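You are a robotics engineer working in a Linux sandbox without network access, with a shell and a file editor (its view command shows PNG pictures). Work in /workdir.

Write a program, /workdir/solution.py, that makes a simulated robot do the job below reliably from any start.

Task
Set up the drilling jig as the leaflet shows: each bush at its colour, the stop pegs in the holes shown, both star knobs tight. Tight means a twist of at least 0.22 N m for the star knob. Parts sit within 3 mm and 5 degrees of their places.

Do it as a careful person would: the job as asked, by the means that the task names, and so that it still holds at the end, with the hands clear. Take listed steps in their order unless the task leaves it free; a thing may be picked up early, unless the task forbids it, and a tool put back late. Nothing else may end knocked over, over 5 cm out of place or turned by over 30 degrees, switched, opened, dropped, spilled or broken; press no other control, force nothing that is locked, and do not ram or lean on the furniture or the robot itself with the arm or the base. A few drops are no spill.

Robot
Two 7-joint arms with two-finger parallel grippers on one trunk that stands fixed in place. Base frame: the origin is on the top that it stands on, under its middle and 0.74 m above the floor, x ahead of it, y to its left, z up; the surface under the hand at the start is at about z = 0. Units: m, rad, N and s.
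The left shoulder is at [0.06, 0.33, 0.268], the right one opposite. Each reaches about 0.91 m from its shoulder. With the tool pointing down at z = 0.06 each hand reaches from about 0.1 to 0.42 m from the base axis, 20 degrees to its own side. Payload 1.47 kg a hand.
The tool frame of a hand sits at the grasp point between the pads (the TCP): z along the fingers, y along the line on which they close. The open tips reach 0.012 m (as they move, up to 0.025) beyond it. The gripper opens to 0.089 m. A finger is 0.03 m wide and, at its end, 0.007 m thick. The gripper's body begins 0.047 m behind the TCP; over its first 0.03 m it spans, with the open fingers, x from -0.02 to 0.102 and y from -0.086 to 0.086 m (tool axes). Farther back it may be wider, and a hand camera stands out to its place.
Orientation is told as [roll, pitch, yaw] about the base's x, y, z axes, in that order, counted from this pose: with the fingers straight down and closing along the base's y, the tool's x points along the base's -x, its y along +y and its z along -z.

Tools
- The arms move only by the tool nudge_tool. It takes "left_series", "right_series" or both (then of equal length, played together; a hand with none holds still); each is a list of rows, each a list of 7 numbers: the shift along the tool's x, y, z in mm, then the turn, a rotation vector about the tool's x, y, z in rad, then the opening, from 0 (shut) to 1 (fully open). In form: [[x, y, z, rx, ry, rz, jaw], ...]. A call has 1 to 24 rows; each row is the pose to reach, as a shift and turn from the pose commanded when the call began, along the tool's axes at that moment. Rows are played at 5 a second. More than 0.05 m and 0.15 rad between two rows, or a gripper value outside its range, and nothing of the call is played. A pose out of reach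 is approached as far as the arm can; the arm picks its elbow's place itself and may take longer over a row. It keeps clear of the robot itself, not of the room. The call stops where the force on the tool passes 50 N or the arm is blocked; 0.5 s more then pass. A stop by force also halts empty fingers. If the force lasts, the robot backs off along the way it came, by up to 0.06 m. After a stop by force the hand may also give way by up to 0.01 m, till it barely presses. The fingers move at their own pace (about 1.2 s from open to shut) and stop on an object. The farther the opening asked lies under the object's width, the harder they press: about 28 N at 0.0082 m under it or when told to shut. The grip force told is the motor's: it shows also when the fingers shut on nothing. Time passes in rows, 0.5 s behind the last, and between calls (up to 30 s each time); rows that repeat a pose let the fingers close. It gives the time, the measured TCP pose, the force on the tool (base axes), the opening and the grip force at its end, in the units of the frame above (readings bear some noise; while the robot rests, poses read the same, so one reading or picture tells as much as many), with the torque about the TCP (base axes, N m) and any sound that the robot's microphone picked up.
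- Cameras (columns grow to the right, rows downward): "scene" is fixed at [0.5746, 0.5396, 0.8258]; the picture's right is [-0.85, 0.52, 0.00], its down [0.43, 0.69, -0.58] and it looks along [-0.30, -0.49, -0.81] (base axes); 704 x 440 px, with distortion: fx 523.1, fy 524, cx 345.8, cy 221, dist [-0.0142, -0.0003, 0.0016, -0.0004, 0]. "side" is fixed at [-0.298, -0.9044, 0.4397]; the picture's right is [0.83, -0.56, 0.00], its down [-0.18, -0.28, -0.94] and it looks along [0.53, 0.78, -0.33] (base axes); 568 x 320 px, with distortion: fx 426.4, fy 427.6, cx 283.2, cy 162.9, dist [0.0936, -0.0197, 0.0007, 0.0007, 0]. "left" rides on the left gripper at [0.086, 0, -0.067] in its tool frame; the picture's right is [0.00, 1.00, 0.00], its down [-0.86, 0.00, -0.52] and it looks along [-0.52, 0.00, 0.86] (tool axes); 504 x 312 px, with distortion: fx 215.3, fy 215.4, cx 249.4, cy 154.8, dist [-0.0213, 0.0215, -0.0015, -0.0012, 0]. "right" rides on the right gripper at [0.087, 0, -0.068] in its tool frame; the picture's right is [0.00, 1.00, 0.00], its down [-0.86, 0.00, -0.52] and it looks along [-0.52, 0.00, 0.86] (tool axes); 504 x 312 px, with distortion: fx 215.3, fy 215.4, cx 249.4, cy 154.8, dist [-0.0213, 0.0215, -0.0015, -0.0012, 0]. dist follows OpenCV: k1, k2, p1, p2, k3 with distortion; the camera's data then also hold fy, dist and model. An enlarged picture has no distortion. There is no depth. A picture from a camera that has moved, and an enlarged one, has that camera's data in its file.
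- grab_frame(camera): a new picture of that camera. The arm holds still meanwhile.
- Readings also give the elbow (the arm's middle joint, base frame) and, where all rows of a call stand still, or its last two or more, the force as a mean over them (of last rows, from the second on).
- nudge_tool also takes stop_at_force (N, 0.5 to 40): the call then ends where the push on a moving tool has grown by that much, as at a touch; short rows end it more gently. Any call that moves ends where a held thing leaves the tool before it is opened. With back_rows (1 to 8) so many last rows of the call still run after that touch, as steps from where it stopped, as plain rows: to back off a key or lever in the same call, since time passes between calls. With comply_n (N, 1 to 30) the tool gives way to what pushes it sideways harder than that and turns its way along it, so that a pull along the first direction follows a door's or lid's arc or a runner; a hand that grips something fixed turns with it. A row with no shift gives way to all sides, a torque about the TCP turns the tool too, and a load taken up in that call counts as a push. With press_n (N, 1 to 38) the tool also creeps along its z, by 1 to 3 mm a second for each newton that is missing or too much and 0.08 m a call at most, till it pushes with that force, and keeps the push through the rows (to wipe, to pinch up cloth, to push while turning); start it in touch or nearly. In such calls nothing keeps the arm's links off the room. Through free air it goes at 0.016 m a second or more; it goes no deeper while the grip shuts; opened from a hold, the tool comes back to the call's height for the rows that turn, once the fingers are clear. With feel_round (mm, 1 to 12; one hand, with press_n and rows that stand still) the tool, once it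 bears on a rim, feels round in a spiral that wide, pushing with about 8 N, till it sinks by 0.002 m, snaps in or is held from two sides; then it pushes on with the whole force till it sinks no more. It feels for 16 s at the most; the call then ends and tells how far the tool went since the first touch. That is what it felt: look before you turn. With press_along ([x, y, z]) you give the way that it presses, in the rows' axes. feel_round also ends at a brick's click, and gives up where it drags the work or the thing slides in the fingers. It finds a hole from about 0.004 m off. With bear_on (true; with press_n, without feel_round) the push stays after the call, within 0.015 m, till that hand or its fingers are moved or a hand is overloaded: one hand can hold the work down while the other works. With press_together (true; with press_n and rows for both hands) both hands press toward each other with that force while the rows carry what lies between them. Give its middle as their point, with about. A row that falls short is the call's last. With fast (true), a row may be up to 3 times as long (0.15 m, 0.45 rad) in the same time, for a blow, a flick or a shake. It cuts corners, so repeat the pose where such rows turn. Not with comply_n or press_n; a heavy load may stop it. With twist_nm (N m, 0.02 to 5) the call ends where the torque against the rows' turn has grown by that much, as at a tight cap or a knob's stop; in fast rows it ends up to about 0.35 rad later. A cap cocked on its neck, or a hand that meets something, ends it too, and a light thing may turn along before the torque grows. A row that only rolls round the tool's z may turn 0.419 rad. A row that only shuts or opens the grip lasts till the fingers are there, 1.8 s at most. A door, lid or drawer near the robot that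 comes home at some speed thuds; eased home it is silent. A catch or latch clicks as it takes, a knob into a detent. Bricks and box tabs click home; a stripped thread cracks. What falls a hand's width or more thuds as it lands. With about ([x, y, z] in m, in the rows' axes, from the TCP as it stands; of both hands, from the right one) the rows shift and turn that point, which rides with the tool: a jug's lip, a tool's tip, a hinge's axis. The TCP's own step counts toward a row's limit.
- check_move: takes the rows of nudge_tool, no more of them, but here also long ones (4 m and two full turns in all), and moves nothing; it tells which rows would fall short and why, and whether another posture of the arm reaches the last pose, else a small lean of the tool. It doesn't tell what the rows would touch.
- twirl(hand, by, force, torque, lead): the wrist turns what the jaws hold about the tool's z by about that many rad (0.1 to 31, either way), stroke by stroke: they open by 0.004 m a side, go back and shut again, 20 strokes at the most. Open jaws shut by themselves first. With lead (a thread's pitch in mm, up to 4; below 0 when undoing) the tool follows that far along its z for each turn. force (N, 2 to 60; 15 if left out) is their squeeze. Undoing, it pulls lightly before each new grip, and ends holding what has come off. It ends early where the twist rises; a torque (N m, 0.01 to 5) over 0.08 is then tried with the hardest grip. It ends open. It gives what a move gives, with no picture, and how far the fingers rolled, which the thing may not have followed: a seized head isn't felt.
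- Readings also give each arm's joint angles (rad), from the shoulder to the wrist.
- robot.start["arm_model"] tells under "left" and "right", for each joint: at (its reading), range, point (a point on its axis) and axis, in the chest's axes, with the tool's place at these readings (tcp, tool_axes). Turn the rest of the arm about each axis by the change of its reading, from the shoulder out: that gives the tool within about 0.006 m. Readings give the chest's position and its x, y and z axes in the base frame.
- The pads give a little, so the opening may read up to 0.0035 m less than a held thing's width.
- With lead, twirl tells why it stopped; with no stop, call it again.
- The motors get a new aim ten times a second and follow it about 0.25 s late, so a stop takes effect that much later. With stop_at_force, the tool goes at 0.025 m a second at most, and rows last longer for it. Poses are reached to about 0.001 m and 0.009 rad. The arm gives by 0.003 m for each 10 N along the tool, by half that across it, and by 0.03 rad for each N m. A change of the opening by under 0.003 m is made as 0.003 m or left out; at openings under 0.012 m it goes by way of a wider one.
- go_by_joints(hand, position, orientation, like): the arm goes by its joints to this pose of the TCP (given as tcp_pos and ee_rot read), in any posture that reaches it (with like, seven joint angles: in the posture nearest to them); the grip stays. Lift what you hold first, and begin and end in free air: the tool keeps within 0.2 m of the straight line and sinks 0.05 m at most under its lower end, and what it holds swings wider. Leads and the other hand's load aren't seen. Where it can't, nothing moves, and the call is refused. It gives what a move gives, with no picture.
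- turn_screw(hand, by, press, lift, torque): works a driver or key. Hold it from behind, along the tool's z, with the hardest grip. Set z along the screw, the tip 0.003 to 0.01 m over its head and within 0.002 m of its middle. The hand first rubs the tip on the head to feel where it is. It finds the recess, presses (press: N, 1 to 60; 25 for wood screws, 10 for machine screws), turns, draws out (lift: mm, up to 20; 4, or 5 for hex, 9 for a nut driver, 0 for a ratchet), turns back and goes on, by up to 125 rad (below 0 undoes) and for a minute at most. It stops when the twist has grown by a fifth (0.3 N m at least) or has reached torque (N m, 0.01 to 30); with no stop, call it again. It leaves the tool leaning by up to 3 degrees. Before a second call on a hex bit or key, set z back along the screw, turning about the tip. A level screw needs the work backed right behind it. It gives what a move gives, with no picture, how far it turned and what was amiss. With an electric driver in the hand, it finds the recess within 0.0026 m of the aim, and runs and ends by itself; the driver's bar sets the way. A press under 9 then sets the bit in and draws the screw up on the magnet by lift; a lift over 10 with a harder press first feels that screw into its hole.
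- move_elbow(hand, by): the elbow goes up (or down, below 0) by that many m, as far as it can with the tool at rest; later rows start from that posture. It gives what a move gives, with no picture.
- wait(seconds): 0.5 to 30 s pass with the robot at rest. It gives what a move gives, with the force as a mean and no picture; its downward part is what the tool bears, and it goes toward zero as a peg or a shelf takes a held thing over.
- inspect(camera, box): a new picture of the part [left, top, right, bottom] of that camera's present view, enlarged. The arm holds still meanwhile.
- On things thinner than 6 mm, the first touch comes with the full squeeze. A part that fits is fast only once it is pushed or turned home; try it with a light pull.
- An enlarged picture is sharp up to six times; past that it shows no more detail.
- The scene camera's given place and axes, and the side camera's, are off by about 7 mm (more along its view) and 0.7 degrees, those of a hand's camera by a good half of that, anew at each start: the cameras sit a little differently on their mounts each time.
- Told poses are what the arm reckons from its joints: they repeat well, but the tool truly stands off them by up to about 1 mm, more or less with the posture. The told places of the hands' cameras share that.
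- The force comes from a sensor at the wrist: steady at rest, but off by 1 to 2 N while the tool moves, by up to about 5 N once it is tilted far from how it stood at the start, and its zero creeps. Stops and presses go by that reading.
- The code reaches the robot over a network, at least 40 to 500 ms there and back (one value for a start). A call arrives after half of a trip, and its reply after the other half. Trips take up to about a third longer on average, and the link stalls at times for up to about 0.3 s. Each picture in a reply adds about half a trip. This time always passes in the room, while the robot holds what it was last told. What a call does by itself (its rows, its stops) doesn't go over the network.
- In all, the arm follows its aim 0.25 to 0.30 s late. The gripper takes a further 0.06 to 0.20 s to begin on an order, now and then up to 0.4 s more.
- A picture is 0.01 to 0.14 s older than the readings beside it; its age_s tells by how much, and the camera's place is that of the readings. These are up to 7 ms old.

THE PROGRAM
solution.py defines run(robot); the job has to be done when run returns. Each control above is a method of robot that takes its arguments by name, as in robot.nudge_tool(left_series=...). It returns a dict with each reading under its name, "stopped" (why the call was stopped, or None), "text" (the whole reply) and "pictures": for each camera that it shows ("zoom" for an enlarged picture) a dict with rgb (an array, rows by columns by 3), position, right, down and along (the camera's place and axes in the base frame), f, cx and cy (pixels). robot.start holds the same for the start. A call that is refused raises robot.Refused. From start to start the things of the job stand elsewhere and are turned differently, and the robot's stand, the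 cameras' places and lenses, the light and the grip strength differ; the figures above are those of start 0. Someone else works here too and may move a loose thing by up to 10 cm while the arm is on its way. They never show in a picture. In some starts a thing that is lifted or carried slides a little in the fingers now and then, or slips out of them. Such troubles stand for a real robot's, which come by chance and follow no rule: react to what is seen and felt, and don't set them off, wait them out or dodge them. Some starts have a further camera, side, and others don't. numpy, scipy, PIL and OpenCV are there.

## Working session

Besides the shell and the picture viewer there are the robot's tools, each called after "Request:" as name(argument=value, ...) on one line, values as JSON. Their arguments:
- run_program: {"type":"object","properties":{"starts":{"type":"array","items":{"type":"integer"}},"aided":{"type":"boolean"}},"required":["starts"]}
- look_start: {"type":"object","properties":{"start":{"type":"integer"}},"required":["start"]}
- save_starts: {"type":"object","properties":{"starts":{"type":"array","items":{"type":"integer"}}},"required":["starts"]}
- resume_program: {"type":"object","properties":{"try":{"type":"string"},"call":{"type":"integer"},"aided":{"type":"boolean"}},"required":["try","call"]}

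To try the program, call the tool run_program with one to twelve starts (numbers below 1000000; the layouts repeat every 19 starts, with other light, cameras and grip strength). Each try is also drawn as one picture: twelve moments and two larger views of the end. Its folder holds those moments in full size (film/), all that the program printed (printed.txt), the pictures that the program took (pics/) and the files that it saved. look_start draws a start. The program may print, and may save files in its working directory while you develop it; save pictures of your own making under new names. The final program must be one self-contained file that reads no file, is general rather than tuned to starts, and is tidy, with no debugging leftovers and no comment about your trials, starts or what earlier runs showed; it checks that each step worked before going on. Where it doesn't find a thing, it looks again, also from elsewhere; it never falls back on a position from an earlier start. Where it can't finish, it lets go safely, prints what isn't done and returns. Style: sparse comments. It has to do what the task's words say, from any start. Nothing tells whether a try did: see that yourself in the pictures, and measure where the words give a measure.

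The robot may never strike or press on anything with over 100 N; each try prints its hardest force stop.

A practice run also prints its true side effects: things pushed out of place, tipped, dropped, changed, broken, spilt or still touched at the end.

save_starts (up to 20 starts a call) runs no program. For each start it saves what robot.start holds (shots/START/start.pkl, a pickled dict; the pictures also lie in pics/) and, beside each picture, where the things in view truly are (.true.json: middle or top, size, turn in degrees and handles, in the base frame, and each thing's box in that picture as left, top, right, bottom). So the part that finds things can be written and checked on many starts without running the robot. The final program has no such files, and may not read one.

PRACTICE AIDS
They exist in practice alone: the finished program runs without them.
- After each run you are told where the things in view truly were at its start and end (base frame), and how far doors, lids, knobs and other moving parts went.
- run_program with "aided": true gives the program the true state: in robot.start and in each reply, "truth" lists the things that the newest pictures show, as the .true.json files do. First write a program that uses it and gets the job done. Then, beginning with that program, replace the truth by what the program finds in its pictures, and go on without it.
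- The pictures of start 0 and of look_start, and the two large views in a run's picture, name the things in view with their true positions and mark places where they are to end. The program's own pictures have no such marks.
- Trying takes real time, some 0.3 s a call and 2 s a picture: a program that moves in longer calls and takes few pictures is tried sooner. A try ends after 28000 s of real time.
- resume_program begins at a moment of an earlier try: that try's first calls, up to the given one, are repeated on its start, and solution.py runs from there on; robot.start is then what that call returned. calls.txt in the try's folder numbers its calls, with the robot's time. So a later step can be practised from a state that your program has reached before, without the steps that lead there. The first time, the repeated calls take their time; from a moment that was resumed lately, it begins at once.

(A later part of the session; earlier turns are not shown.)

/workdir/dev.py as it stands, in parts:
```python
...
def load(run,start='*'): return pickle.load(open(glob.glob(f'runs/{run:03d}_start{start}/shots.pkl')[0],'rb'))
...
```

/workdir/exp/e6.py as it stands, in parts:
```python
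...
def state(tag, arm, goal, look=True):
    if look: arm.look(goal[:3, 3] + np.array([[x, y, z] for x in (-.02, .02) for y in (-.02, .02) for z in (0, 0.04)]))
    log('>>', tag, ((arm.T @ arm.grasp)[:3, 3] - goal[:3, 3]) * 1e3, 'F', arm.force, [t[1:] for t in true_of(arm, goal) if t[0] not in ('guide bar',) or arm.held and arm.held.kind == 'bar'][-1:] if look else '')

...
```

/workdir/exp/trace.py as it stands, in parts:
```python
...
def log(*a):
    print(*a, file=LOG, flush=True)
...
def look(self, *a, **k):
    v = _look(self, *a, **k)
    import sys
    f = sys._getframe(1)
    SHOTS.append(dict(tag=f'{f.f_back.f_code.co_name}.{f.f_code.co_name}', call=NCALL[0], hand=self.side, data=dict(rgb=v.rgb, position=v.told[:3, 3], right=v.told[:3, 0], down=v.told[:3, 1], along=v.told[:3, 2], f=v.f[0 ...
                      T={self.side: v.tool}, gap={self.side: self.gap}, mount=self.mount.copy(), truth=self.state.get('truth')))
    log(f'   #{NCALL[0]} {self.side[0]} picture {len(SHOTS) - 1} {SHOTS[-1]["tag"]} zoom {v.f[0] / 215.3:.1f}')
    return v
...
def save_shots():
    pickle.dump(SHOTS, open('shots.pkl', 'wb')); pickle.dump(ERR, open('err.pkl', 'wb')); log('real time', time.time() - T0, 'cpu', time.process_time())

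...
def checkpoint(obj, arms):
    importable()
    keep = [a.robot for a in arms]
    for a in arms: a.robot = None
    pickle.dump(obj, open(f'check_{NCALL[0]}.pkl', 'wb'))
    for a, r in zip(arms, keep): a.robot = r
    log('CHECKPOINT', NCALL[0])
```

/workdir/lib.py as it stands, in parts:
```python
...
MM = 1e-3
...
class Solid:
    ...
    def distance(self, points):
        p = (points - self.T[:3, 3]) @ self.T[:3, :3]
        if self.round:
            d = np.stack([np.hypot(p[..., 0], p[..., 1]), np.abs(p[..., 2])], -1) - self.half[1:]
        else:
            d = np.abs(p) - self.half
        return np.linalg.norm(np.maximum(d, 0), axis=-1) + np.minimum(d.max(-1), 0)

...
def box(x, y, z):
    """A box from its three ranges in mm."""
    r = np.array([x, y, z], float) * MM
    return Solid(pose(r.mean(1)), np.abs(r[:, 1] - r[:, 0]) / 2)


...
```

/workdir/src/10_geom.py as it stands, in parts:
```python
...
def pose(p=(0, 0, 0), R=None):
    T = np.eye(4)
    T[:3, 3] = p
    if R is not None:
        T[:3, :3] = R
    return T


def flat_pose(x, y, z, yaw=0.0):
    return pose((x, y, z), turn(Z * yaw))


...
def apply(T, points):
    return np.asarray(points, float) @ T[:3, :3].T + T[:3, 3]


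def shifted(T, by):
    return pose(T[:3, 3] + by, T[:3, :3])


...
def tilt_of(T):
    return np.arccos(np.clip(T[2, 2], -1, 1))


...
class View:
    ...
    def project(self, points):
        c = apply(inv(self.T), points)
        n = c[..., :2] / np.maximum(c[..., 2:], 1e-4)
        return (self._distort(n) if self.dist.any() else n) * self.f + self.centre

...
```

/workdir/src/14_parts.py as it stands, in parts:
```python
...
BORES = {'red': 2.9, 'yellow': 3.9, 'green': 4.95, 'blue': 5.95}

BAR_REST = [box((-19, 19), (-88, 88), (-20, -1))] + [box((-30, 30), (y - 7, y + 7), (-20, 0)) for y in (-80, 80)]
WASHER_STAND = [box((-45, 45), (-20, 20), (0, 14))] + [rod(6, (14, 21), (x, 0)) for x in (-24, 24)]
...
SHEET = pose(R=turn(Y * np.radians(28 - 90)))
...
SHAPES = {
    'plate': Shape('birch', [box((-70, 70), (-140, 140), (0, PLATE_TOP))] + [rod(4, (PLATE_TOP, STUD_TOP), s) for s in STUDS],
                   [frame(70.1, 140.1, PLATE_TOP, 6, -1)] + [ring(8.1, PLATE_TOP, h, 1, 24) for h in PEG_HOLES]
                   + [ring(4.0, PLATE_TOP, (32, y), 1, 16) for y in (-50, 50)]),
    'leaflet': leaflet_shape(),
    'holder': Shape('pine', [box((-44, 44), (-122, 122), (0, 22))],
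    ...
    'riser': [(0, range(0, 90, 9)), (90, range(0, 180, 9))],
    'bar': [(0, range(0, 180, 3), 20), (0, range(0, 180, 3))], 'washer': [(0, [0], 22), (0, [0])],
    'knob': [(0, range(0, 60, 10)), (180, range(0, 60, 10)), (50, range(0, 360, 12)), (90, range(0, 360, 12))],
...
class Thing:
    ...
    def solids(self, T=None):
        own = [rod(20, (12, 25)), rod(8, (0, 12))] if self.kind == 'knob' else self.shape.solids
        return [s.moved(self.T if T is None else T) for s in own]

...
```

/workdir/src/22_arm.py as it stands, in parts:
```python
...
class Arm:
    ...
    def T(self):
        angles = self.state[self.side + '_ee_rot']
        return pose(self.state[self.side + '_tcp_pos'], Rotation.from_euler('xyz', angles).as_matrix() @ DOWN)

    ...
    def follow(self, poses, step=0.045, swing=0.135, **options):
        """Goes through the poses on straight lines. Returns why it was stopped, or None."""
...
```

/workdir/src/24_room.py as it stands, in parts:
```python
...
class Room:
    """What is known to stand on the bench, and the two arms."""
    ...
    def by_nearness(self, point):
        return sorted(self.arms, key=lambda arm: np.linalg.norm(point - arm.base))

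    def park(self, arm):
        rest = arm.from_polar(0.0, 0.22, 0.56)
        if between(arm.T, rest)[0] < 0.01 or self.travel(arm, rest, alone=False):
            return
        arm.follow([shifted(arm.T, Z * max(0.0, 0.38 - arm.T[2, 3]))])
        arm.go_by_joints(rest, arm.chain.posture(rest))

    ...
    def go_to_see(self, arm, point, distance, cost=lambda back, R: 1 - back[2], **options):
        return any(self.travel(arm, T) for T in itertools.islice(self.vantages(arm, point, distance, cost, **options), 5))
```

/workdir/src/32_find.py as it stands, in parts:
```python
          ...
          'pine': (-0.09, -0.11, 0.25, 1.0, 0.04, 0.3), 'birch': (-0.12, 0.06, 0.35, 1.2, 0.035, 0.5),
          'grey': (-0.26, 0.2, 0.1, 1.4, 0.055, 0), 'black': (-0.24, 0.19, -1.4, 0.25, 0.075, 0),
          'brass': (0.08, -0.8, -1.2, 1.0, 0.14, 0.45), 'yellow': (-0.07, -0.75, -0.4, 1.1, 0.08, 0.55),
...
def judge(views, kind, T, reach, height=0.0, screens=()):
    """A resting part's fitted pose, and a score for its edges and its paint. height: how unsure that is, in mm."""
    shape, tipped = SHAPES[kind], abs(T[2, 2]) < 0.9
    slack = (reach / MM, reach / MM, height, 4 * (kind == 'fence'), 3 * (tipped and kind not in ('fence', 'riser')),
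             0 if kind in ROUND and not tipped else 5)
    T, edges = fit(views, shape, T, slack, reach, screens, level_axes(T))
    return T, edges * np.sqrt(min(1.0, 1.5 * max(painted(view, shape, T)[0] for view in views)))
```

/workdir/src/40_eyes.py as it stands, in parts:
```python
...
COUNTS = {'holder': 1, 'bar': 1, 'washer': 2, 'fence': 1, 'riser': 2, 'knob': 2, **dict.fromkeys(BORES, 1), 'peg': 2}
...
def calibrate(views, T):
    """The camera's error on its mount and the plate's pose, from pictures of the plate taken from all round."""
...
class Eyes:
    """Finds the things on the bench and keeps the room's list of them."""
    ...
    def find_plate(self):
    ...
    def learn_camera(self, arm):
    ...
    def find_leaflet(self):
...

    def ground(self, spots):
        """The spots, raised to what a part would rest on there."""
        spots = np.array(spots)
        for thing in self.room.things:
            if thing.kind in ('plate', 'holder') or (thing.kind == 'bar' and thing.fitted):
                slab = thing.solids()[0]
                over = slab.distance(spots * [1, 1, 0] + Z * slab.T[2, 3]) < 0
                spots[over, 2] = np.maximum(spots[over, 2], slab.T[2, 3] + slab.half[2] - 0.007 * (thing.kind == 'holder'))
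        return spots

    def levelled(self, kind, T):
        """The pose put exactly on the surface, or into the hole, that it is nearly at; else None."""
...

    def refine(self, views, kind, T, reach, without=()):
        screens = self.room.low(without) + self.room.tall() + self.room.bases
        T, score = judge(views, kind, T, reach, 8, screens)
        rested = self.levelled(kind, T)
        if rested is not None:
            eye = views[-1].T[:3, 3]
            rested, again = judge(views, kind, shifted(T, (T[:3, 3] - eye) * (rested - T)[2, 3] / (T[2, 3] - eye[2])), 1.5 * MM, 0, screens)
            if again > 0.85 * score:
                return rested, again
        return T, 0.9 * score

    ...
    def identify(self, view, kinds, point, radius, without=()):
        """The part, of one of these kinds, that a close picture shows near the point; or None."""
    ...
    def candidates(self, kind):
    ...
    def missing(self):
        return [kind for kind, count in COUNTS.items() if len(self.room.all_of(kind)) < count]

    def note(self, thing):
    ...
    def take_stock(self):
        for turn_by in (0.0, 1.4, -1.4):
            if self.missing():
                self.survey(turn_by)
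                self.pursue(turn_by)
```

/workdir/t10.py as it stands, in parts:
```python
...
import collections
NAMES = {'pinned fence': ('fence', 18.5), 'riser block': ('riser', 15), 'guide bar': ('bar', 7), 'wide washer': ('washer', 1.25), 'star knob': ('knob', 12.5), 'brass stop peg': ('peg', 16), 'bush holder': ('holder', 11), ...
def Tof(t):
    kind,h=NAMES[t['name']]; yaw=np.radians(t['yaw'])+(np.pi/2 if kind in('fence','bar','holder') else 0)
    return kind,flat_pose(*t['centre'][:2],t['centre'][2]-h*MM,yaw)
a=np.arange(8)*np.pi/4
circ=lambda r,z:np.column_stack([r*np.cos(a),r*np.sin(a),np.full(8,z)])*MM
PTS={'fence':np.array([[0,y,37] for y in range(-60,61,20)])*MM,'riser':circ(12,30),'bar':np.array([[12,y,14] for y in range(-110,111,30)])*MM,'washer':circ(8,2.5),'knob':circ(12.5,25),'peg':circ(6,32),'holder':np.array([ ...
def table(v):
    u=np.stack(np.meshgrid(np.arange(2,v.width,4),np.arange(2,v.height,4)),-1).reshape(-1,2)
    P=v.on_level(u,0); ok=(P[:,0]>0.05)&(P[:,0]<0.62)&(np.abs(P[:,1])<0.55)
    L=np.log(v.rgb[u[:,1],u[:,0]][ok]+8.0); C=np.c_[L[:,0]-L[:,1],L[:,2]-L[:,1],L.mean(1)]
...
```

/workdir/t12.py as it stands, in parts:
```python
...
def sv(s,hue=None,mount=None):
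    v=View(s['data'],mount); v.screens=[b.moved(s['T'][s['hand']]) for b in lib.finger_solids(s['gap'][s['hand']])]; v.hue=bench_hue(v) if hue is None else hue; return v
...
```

View /workdir/tmp/a.png

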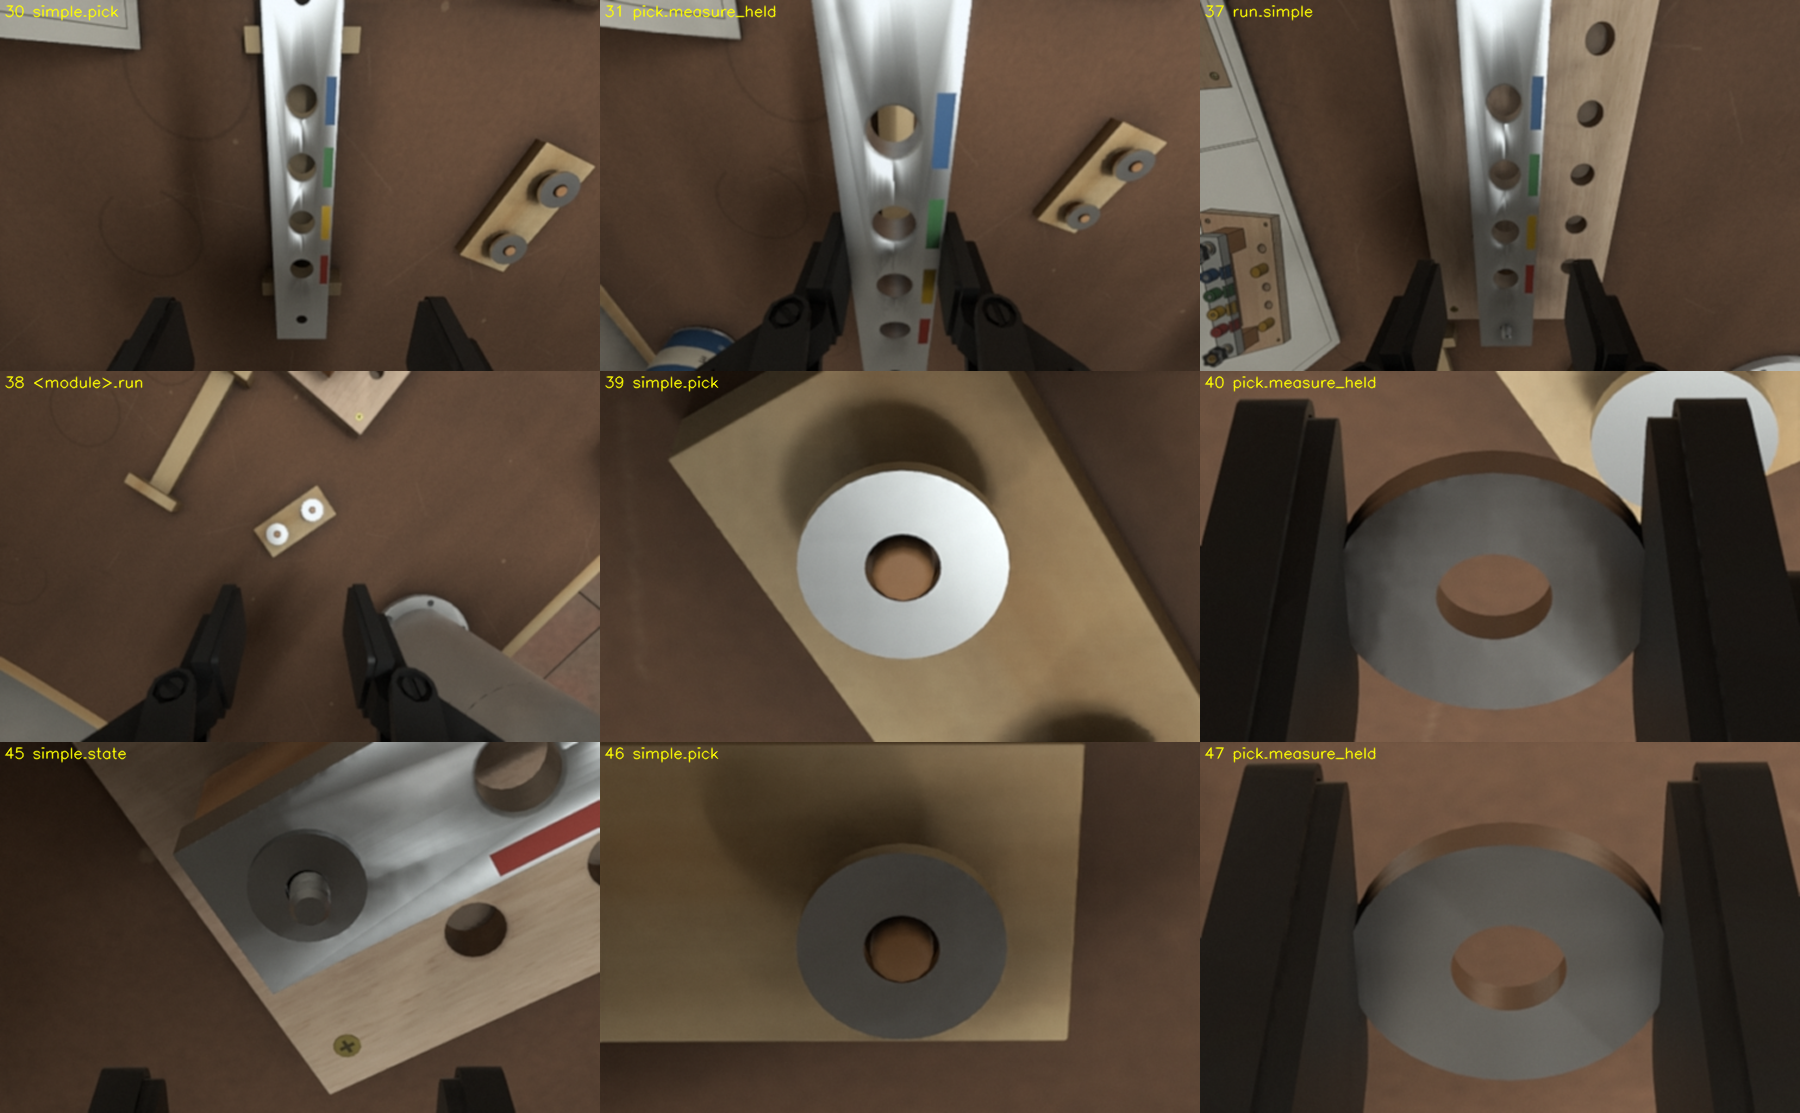

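```bash
cd /workdir && python3 - <<'EOF'
p='src/40_eyes.py'; s=open(p).read()
a=s.index("    def ground(self"); b=s.index("    def refine(self")
s=s[:a]+'''    def slabs(self):
        return [t.solids()[0] for t in self.room.things if t.kind in ('plate', 'holder') or (t.kind == 'bar' and t.fitted)]

    def ground(self, spots):
        """The spots, raised to about where a part would rest on a slab or in its holes."""
        spots = np.array(spots)
        for slab in self.slabs():
            over = slab.distance(spots * [1, 1, 0] + Z * slab.T[2, 3]) < 0
            spots[over, 2] = np.maximum(spots[over, 2], slab.T[2, 3] + slab.half[2] - 0.007)
        return spots

    def sinking(self, kind, T):
        """How far a part lies above the surface, or the seat in a hole, that it is nearest to."""
        middle, levels = apply(T, SHAPES[kind].middle), [0.0, STAND_HEIGHTS.get(kind, 0) * MM]
        for slab in self.slabs():
            if slab.distance(np.r_[middle[:2], slab.T[2, 3]]) < 0.01:
                top = slab.T[2, 3] + slab.half[2]
                levels += [top, top - SHANKS.get(kind, 0) * MM * (T[2, 2] > 0.95)]
        return min(apply(T, SHAPES[kind].hull)[:, 2].min() - np.array(levels), key=abs)

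'''+s[b:]
s=s.replace('''        rested = self.levelled(kind, T)
        if rested is not None:
            eye = views[-1].T[:3, 3]
            rested, again = judge(views, kind, shifted(T, (T[:3, 3] - eye) * (rested - T)[2, 3] / (T[2, 3] - eye[2])), 1.5 * MM, 0, screens)
''','''        above, ray = self.sinking(kind, T), apply(T, SHAPES[kind].middle) - views[-1].T[:3, 3]
        if abs(above) < 4 * MM:
            rested, again = judge(views, kind, shifted(T, -ray * above / ray[2]), 1.5 * MM, 0, screens)
''')
open(p,'w').write(s)
p='src/14_parts.py'; s=open(p).read()
s=s.replace("BAR_REST = [box((-19, 19), (-88, 88), (-20, -1))] + [box((-30, 30), (y - 7, y + 7), (-20, 0)) for y in (-80, 80)]","SHANKS = {'fence': 13.0, 'peg': 14.0, **dict.fromkeys(BORES, 13.5)}\nSTAND_HEIGHTS = {'bar': 20.0, 'washer': 22.0}\nBAR_REST = [box((-11, 11), (-88, 88), (-20, -1))] + [box((-30, 30), (y - 7, y + 7), (-20, 0)) for y in (-82, 82)]")
s=s.replace("'bar': [(0, range(0, 180, 3), 20), (0, range(0, 180, 3))], 'washer': [(0, [0], 22), (0, [0])],","'bar': [(0, range(0, 180, 3), lift) for lift in (STAND_HEIGHTS['bar'], 0)],\n    'washer': [(0, [0], lift) for lift in (STAND_HEIGHTS['washer'], 0)],")
open(p,'w').write(s)
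p='src/32_find.py'; s=open(p).read()
s=s.replace("'grey': (-0.26, 0.2, 0.1, 1.4, 0.055, 0)","'grey': (-0.25, 0.19, -0.4, 1.4, 0.06, 0)")
open(p,'w').write(s)
p='exp/trace.py'; s=open(p).read()
s=s.replace("mount=self.mount.copy(), truth=self.state.get('truth')))","mount=self.mount.copy(), truth=self.state.get('truth'), hue=self.hue))")
s+='''
NAMES = {'pinned fence': ('fence', 18.5), 'riser block': ('riser', 15), 'guide bar': ('bar', 7), 'wide washer': ('washer', 1.25), 'star knob': ('knob', 12.5), 'brass stop peg': ('peg', 16), 'bush holder': ('holder', 11), **{c + ' drill bush': (c, 13.25) for c in BORES}}
def compare(room, start):
    seen = {(t['name'], tuple(t['centre'])): t for tr in [start.get('truth')] + [s['truth'] for s in SHOTS] for t in tr or []}
    for th in room.things:
        c = [(np.linalg.norm(d), d * 1e3, t['tilt']) for t in seen.values() if NAMES.get(t['name'], (0,))[0] == th.kind for d in [apply(th.T, [0, 0, NAMES[t['name']][1] * MM]) - t['centre']]]
        if c:
            b = min(c, key=lambda x: x[0]); log('CMP', 'BAD' if b[0] > 0.003 or abs(b[2] - np.degrees(tilt_of(th.T))) > 5 else 'ok ', th.kind, round(th.score, 2), b[1], b[2], round(np.degrees(tilt_of(th.T))))
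    log('CMP leaflet', [(t['centre'], t['yaw']) for t in seen.values() if t['name'] == 'leaflet'])
'''
open(p,'w').write(s)
EOF
cat > exp/e8.py <<'EOF'
def run(robot):
    room = Room(robot); E = Eyes(room)
    try:
        for arm in room.arms:
            arm.follow([shifted(arm.T, Z * max(0.0, 0.37 - arm.T[2, 3]))])
        for arm in room.arms:
            room.park(arm)
        E.find_plate(); log('plate', room.plate.T[:3, 3], room.plate.score)
        E.find_leaflet()
        for arm in room.arms[::-1]: E.learn_camera(arm)
        E.find_leaflet()
        S = room.leaflet @ SHEET; p = apply(S, [0.055, -0.1, 0])
        for arm in room.by_nearness(p):
            if room.go_to_see(arm, p, 0.3, lambda back, R: np.linalg.norm(back - [-0.6, 0, 0.8]), pitches=(0.0, -0.2)):
                arm.look(apply(S, [[x, y, 0] for x in (0, 0.115) for y in (-0.215, 0.0)])); SHOTS[-1]['leaflet'] = room.leaflet; break
        E.take_stock()
        log('MISSING', E.missing()); compare(room, robot.start)
        checkpoint((room, E), room.arms) if 0 else None
        pickle.dump(dict(things=[(t.kind, t.T, t.score) for t in room.things], leaflet=room.leaflet, plate=room.plate.T, mounts=[a.mount for a in room.arms], plates=[a.plate for a in room.arms]), open('room.pkl', 'wb'))
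    except Trouble as e:
        log('TROUBLE', e)
    finally:
        save_shots()
EOF
./mk exp/trace.py exp/e8.py && cat > t13.py <<'EOF'
from t12 import *
import types
lib.log=print
S=load(8,27); st=pickle.load(open('shots/8/start.pkl','rb'))
room=Room(types.SimpleNamespace(start=st)); E=Eyes(room)
M={}
for side in ('left','right'):
    V=[sv(s,np.zeros(2)) for s in S if s['hand']==side and s['data']['f']>260]
    M[side],P,miss=calibrate(V,flat_pose(.305,.1,0)); print(len(V),M[side][:3,3],P[:3,3],miss)
room.plate=Thing('plate',P); room.things.append(room.plate); room.leaflet=flat_pose(.548,.163,0,np.radians(8))@pose((-.0965,0,0))
E.wide=[sv(s,None,M[s['hand']]) for s in S if s['data']['f']<220 and s['data']['position'][2]>0.33]; print(len(E.wide))
for k in COUNTS:
    t=time.time(); c=E.candidates(k); print(time.time()-t)
    for p in c[:COUNTS[k]]:
        for v in sorted(E.wide,key=lambda v:np.linalg.norm(v.project(p)-[250,100]))[:1]:
            th=E.identify(v,(k,),p,0.01)
            if th: E.note(th)
print([(t['name'],t['centre']) for t in st['truth']])
EOF
python3 t13.py 2>&1 | grep -v tried | cut -c1-600
```

```text
1403 solution.py
6 [0.001 0.002 0.001] [0.305 0.099 0.   ] 0.1861337840269809
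5 [-0.002 -0.     0.002] [0.305 0.099 0.   ] 0.16996038577656752
8
candidates holder [(0.84, [380.0, -198.0, 11.0]), (0.42, [372.0, -118.0, 11.0])]
4.720823049545288
FOUND holder 0.99 [ 379.742 -197.61    11.   ] tilt 0 yaw 1
candidates bar [(0.64, [342.0, 386.0, 27.0]), (0.51, [342.0, 306.0, 7.0]), (0.46, [342.0, 450.0, 7.0]), (0.33, [-18.0, 324.0, 7.0]), (0.3, [430.0, 266.0, 27.0])]
3.067796468734741
marks ('red', 'yellow', 'green', 'blue') 0.4795
FOUND bar 0.83 [344.554 386.412  27.   ] tilt 0 yaw 4
candidates washer [(0.84, [163.0, 435.0, 1.0]), (0.82, [163.0, 384.0, 1.0]), (0.5, [163.0, 444.0, 23.0]), (0.46, [128.0, -330.0, 23.0]), (0.42, [101.0, -276.0, 23.0])]
0.9476993083953857
FOUND washer 0.96 [161.976 442.399  23.25 ] tilt 0 yaw 0
FOUND washer 0.95 [160.961 394.573  23.25 ] tilt 0 yaw 0
candidates fence [(0.59, [514.0, -144.0, 12.0]), (0.55, [410.0, -247.0, 40.0]), (0.53, [476.0, -138.0, 25.0]), (0.52, [405.0, -149.0, 40.0]), (0.42, [-64.0, 104.0, 25.0])]
16.438427448272705
FOUND fence 0.67 [ 505.219 -140.586   25.278] tilt 0 yaw 82
candidates riser [(0.66, [211.0, 282.0, 15.0]), (0.6, [142.0, 219.0, 15.0]), (0.59, [407.0, -175.0, 33.0]), (0.58, [410.0, -268.0, 33.0]), (0.56, [353.0, -265.0, 33.0])]
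3.1589417457580566
FOUND riser 0.84 [210.558 282.397  15.   ] tilt 0 yaw 67
FOUND riser 0.84 [141.273 219.416  15.   ] tilt 0 yaw 73
candidates knob [(0.56, [197.0, -114.0, 18.0]), (0.53, [361.0, 434.0, 16.0]), (0.52, [146.0, -219.0, 18.0]), (0.51, [158.0, -204.0, 16.0]), (0.49, [370.0, 344.0, 16.0])]
4.0003886222839355
FOUND knob 0.83 [ 203.863 -115.904   18.5  ] tilt 0 yaw 39
FOUND knob 0.69 [362.853 440.705  16.108] tilt 94 yaw 97
candidates red [(0.5, [299.0, -169.0, 12.0]), (0.34, [319.0, 443.0, 12.0])]
0.2751777172088623
FOUND red 0.56 [ 297.653 -170.852    7.977] tilt 79 yaw -180
candidates yellow [(0.86, [195.0, 33.0, 20.0]), (0.58, [430.0, -412.0, 20.0]), (0.57, [224.0, -312.0, 12.0]), (0.49, [152.0, -213.0, 20.0]), (0.38, [353.0, -97.0, 27.0])]
1.562795877456665
FOUND yellow 0.85 [195.184  33.354  20.   ] tilt 0 yaw 0
candidates green [(0.64, [305.0, -259.0, 20.0]), (0.28, [325.0, 371.0, 12.0])]
0.1815052032470703
FOUND green 0.74 [ 306.247 -260.09    20.   ] tilt 0 yaw 0
candidates blue [(0.78, [290.0, -115.0, 20.0])]
0.25650691986083984
FOUND blue 0.81 [ 289.828 -114.792   20.   ] tilt 0 yaw 0
candidates peg [(0.74, [430.0, -412.0, 23.0]), (0.59, [230.0, -312.0, 23.0]), (0.49, [233.0, -327.0, 11.0]), (0.42, [152.0, -210.0, 23.0]), (0.33, [235.0, 261.0, 23.0])]
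2.38020658493042
FOUND peg 0.8 [ 431.658 -411.231   23.   ] tilt 0 yaw 0
FOUND peg 0.64 [ 228.263 -315.093    9.   ] tilt 180 yaw 180
Traceback (most recent call last):
  File "/workdir/t13.py", line 18, in <module>
    print([(t['name'],t['centre']) for t in st['truth']])
                                            ~~^^^^^^^^^
KeyError: 'truth'
```

```bash
cd /workdir && wc -l src/*.py exp/*.py && cat mk
```

```text
    13 src/00_head.py
   108 src/10_geom.py
   122 src/12_solids.py
   155 src/14_parts.py
    54 src/20_chain.py
   154 src/22_arm.py
   144 src/24_room.py
    98 src/30_fit.py
   151 src/32_find.py
   227 src/40_eyes.py
    70 src/50_handle.py
    66 exp/base.py
    33 exp/e1.py
    42 exp/e2.py
    33 exp/e3.py
   116 exp/e4.py
   147 exp/e5.py
   159 exp/e6.py
    29 exp/e6r.py
    34 exp/e7.py
    23 exp/e8.py
    60 exp/trace.py
  2038 total
#!/bin/bash
cd /workdir
python3 - "$@" <<'PY'
import sys,glob
parts=[open(f).read().strip('\n') for f in sorted(glob.glob('src/*.py'))]
open('lib.py','w').write('\n\n\n'.join(parts)+'\n')
parts+=[open(f).read().strip('\n') for f in sys.argv[1:]]
open('solution.py','w').write('\n\n\n'.join(parts)+'\n')
PY
python3 -m py_compile solution.py && wc -l solution.py
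```

```bash
cd /workdir && cat src/00_head.py src/10_geom.py src/12_solids.py
```

```text
"""Sets up the drilling jig as its leaflet shows. Lengths are in metres, poses are 4x4 matrices."""
import functools
import itertools

import cv2
import numpy as np
from scipy import ndimage
from scipy.optimize import least_squares
from scipy.spatial.transform import Rotation

MM = 1e-3
X, Y, Z = np.eye(3)
DOWN = np.diag([-1.0, 1.0, -1.0])
# ---------------------------------------------------------------- geometry

def unit(v):
    v = np.asarray(v, float)
    return v / (np.linalg.norm(v, axis=-1, keepdims=True) + 1e-12)


def wrap(angle, period=2 * np.pi):
    return (angle + period / 2) % period - period / 2


def turn(vector):
    return cv2.Rodrigues(np.asarray(vector, float))[0]


def turn_of(R):
    return Rotation.from_matrix(R).as_rotvec()


def pose(p=(0, 0, 0), R=None):
    T = np.eye(4)
    T[:3, 3] = p
    if R is not None:
        T[:3, :3] = R
    return T


def flat_pose(x, y, z, yaw=0.0):
    return pose((x, y, z), turn(Z * yaw))


def inv(T):
    return pose(-T[:3, :3].T @ T[:3, 3], T[:3, :3].T)


def apply(T, points):
    return np.asarray(points, float) @ T[:3, :3].T + T[:3, 3]


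def shifted(T, by):
    return pose(T[:3, 3] + by, T[:3, :3])


def yaw_of(T):
    return np.arctan2(T[1, 0], T[0, 0])


def tilt_of(T):
    return np.arccos(np.clip(T[2, 2], -1, 1))


def between(A, B):
    """Distance and angle between two poses."""
    return np.linalg.norm(B[:3, 3] - A[:3, 3]), np.linalg.norm(turn_of(A[:3, :3].T @ B[:3, :3]))


def blend(A, B, s):
    return pose(A[:3, 3] + s * (B[:3, 3] - A[:3, 3]), A[:3, :3] @ turn(s * turn_of(A[:3, :3].T @ B[:3, :3])))


def tool_down(yaw, pitch=0.0):
    return turn(Z * yaw) @ turn(Y * pitch) @ DOWN


class View:
    """A picture with its camera. The camera's pose is the told one times the mount's correction."""

    def __init__(self, data, mount=None, hue=None):
        self.rgb = np.asarray(data['rgb'])
        self.height, self.width = self.rgb.shape[:2]
        u, _, vt = np.linalg.svd(np.column_stack([data['right'], data['down'], data['along']]))
        self.told = pose(data['position'], u @ vt)
        self.mount = np.eye(4) if mount is None else mount
        self.f = np.array([data['f'], data.get('fy', data['f'])])
        self.centre = np.array([data['cx'], data['cy']], float)
        self.dist = np.asarray(data.get('dist', np.zeros(5)), float)
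        self.hue, self.screens, self.maps = hue, [], {}

    @property
    def T(self):
        return self.told @ self.mount

    def _distort(self, n):
        k1, k2, p1, p2, k3 = self.dist
        x, y = n[..., 0], n[..., 1]
        r2 = np.minimum(x * x + y * y, 2.5)
        g = 1 + r2 * (k1 + r2 * (k2 + r2 * k3))
        return np.stack([x * g + 2 * p1 * x * y + p2 * (r2 + 2 * x * x),
                         y * g + p1 * (r2 + 2 * y * y) + 2 * p2 * x * y], -1)

    def project(self, points):
        c = apply(inv(self.T), points)
        n = c[..., :2] / np.maximum(c[..., 2:], 1e-4)
        return (self._distort(n) if self.dist.any() else n) * self.f + self.centre

    def rays(self, pixels):
        seen = (np.asarray(pixels, float) - self.centre) / self.f
        n = seen
        for _ in range(6 if self.dist.any() else 0):
            n = n + seen - self._distort(n)
        return unit(np.concatenate([n, np.ones(n.shape[:-1] + (1,))], -1) @ self.T[:3, :3].T)

    def on_level(self, pixels, z):
        d, eye = self.rays(pixels), self.T[:3, 3]
        return eye + d * ((z - eye[2]) / np.minimum(d[..., 2:], -1e-3))

    def inside(self, pixels, margin=0):
        return ((pixels >= margin) & (pixels <= np.array([self.width, self.height]) - 1 - margin)).all(-1)
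class Solid:
    """A box, or a cylinder along its z (round)."""

    def __init__(self, T, half, round=False):
        self.T, self.half, self.round = T, np.asarray(half, float), round

    def moved(self, T):
        return Solid(T @ self.T, self.half, self.round)

    def distance(self, points):
        p = (points - self.T[:3, 3]) @ self.T[:3, :3]
        if self.round:
            d = np.stack([np.hypot(p[..., 0], p[..., 1]), np.abs(p[..., 2])], -1) - self.half[1:]
        else:
            d = np.abs(p) - self.half
        return np.linalg.norm(np.maximum(d, 0), axis=-1) + np.minimum(d.max(-1), 0)

    def hides(self, eye, points, grow=0.0):
        back = inv(self.T)
        o = apply(back, eye)
        d = apply(back, points) - o
        d[np.abs(d) < 1e-9] = 1e-9
        half = self.half + grow
        a, b = (-half - o) / d, (half - o) / d
        enter, leave = np.minimum(a, b).max(-1), np.maximum(a, b).min(-1)
        if self.round:
            dd = (d[..., :2] ** 2).sum(-1)
            mid = -(d[..., :2] @ o[:2]) / dd
            room = mid ** 2 - (o[:2] @ o[:2] - half[0] ** 2) / dd
            span = np.where(room > 0, np.sqrt(np.abs(room)), -1)
            enter, leave = np.maximum(enter, mid - span), np.minimum(leave, mid + span)
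        return (enter < leave) & (enter < 1) & (leave > 0)

    def surface(self, step):
        along = [np.linspace(-h, h, max(2, int(2 * h / step) + 2)) for h in self.half]
        if self.round:
            angles = np.linspace(0, 2 * np.pi, max(10, int(6.3 * self.half[0] / step)), endpoint=False)
            rim = self.half[0] * np.column_stack([np.cos(angles), np.sin(angles)])
            p = np.array([[*xy, z] for z in along[2] for xy in rim] + [[0, 0, z] for z in along[2][[0, -1]]])
        else:
            p = np.stack(np.meshgrid(*along), -1).reshape(-1, 3)
            p = p[(np.abs(p) > self.half - 1e-9).any(1)]
        return apply(self.T, p)

    def faces(self):
        """Points well inside the faces, and their normals."""
        if self.round:
            out = [np.array([np.cos(a), np.sin(a), 0]) for a in np.arange(12) * np.pi / 6]
            rows = [(0.8 * o + s * Z, s * Z) for o in out for s in (-1, 1)] + [(o, o) for o in out]
        else:
            steps = [np.linspace(-0.8, 0.8, int(np.clip(h / 0.012 + 2, 2, 6))) for h in self.half]
            rows = [(p, s * np.eye(3)[k]) for k in range(3) for s in (-1, 1)
                    for p in itertools.product(*steps[:k], [s], *steps[k + 1:])]
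        points, normals = map(np.array, zip(*rows))
        return apply(self.T, points * self.half), normals @ self.T[:3, :3].T


def box(x, y, z):
    """A box from its three ranges in mm."""
    r = np.array([x, y, z], float) * MM
    return Solid(pose(r.mean(1)), np.abs(r[:, 1] - r[:, 0]) / 2)


def rod(radius, z, at=(0, 0)):
    """An upright cylinder, in mm."""
    return Solid(pose(np.array([*at, (z[0] + z[1]) / 2]) * MM), np.array([radius, radius, (z[1] - z[0]) / 2]) * MM, True)


def outline(corners, step, dark=0, closed=True):
    """Edge samples (point, tangent, dark) along a polygon in mm; dark is 1 where its inside is the darker side."""
    c = np.array(corners, float) * MM
    rows = []
    for a, b in zip(c, np.roll(c, -1, 0) if closed else c[1:]):
        n = max(1, round(np.linalg.norm(b - a) / (step * MM)))
        rows += [[*(a + (b - a) * (i + 0.5) / n), *unit(b - a), dark] for i in range(n)]
    return np.array(rows)


def ring(radius, z, at=(0, 0), dark=0, n=36):
    a = (np.arange(n) + 0.5) * 2 * np.pi / n
    c, s = np.cos(a), np.sin(a)
    return np.column_stack([(at[0] + radius * c) * MM, (at[1] + radius * s) * MM, np.full(n, z * MM),
                            -s, c, np.zeros(n), np.full(n, dark)])


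def frame(half_x, half_y, z, step, dark=0):
    return outline([(-half_x, -half_y, z), (half_x, -half_y, z), (half_x, half_y, z), (-half_x, half_y, z)], step, dark)


def posts(half_x, half_y, z, step):
    return np.vstack([outline([(i * half_x, j * half_y, z[0]), (i * half_x, j * half_y, z[1])], step, closed=False)
                      for i in (-1, 1) for j in (-1, 1)])


class Shape:
    """A part's solids and edges in its own frame. The first solid bears the paint; barrels are rods whose outlines show."""

    def __init__(self, paint, solids, edges, barrels=()):
        self.paint, self.solids, self.edges, self.barrels = paint, solids, np.vstack(edges), barrels
        self.faces, self.middle = solids[0].faces(), solids[0].T[:3, 3]
        self.hull = np.vstack([s.surface(0.005 if s.round else 1) for s in solids])
        self.radius = np.linalg.norm(self.hull - self.middle, axis=1).max()

    def faces_seen(self, T, eye):
        """Painted points in sight, and weights that favour the well lit ones."""
        points, normals = apply(T, self.faces[0]), self.faces[1] @ T[:3, :3].T
        weights = (unit(eye - points) * normals).sum(1) * (0.15 + np.maximum(normals[:, 2], 0))
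        return points[weights > 0.01], weights[weights > 0.01]

    def seen_from(self, eye):
        rows = [self.edges]
        for b in self.barrels:
            to_eye, r = (eye - b.T[:3, 3])[:2], b.half[0]
            if np.linalg.norm(to_eye) > 3 * r:
                swing = np.arccos(r / np.linalg.norm(to_eye))
                for a in np.arctan2(to_eye[1], to_eye[0]) + np.array([-swing, swing]):
                    rows.append([[*(b.T[:3, 3] + [r * np.cos(a), r * np.sin(a), z]), 0, 0, 1, 0]
                                 for z in np.linspace(-0.8, 0.8, 7) * b.half[2]])
        rows = np.vstack(rows)
        for s in self.solids:
            rows = rows[~s.hides(eye, rows[:, :3], -0.15 * MM)]
        return rows
```

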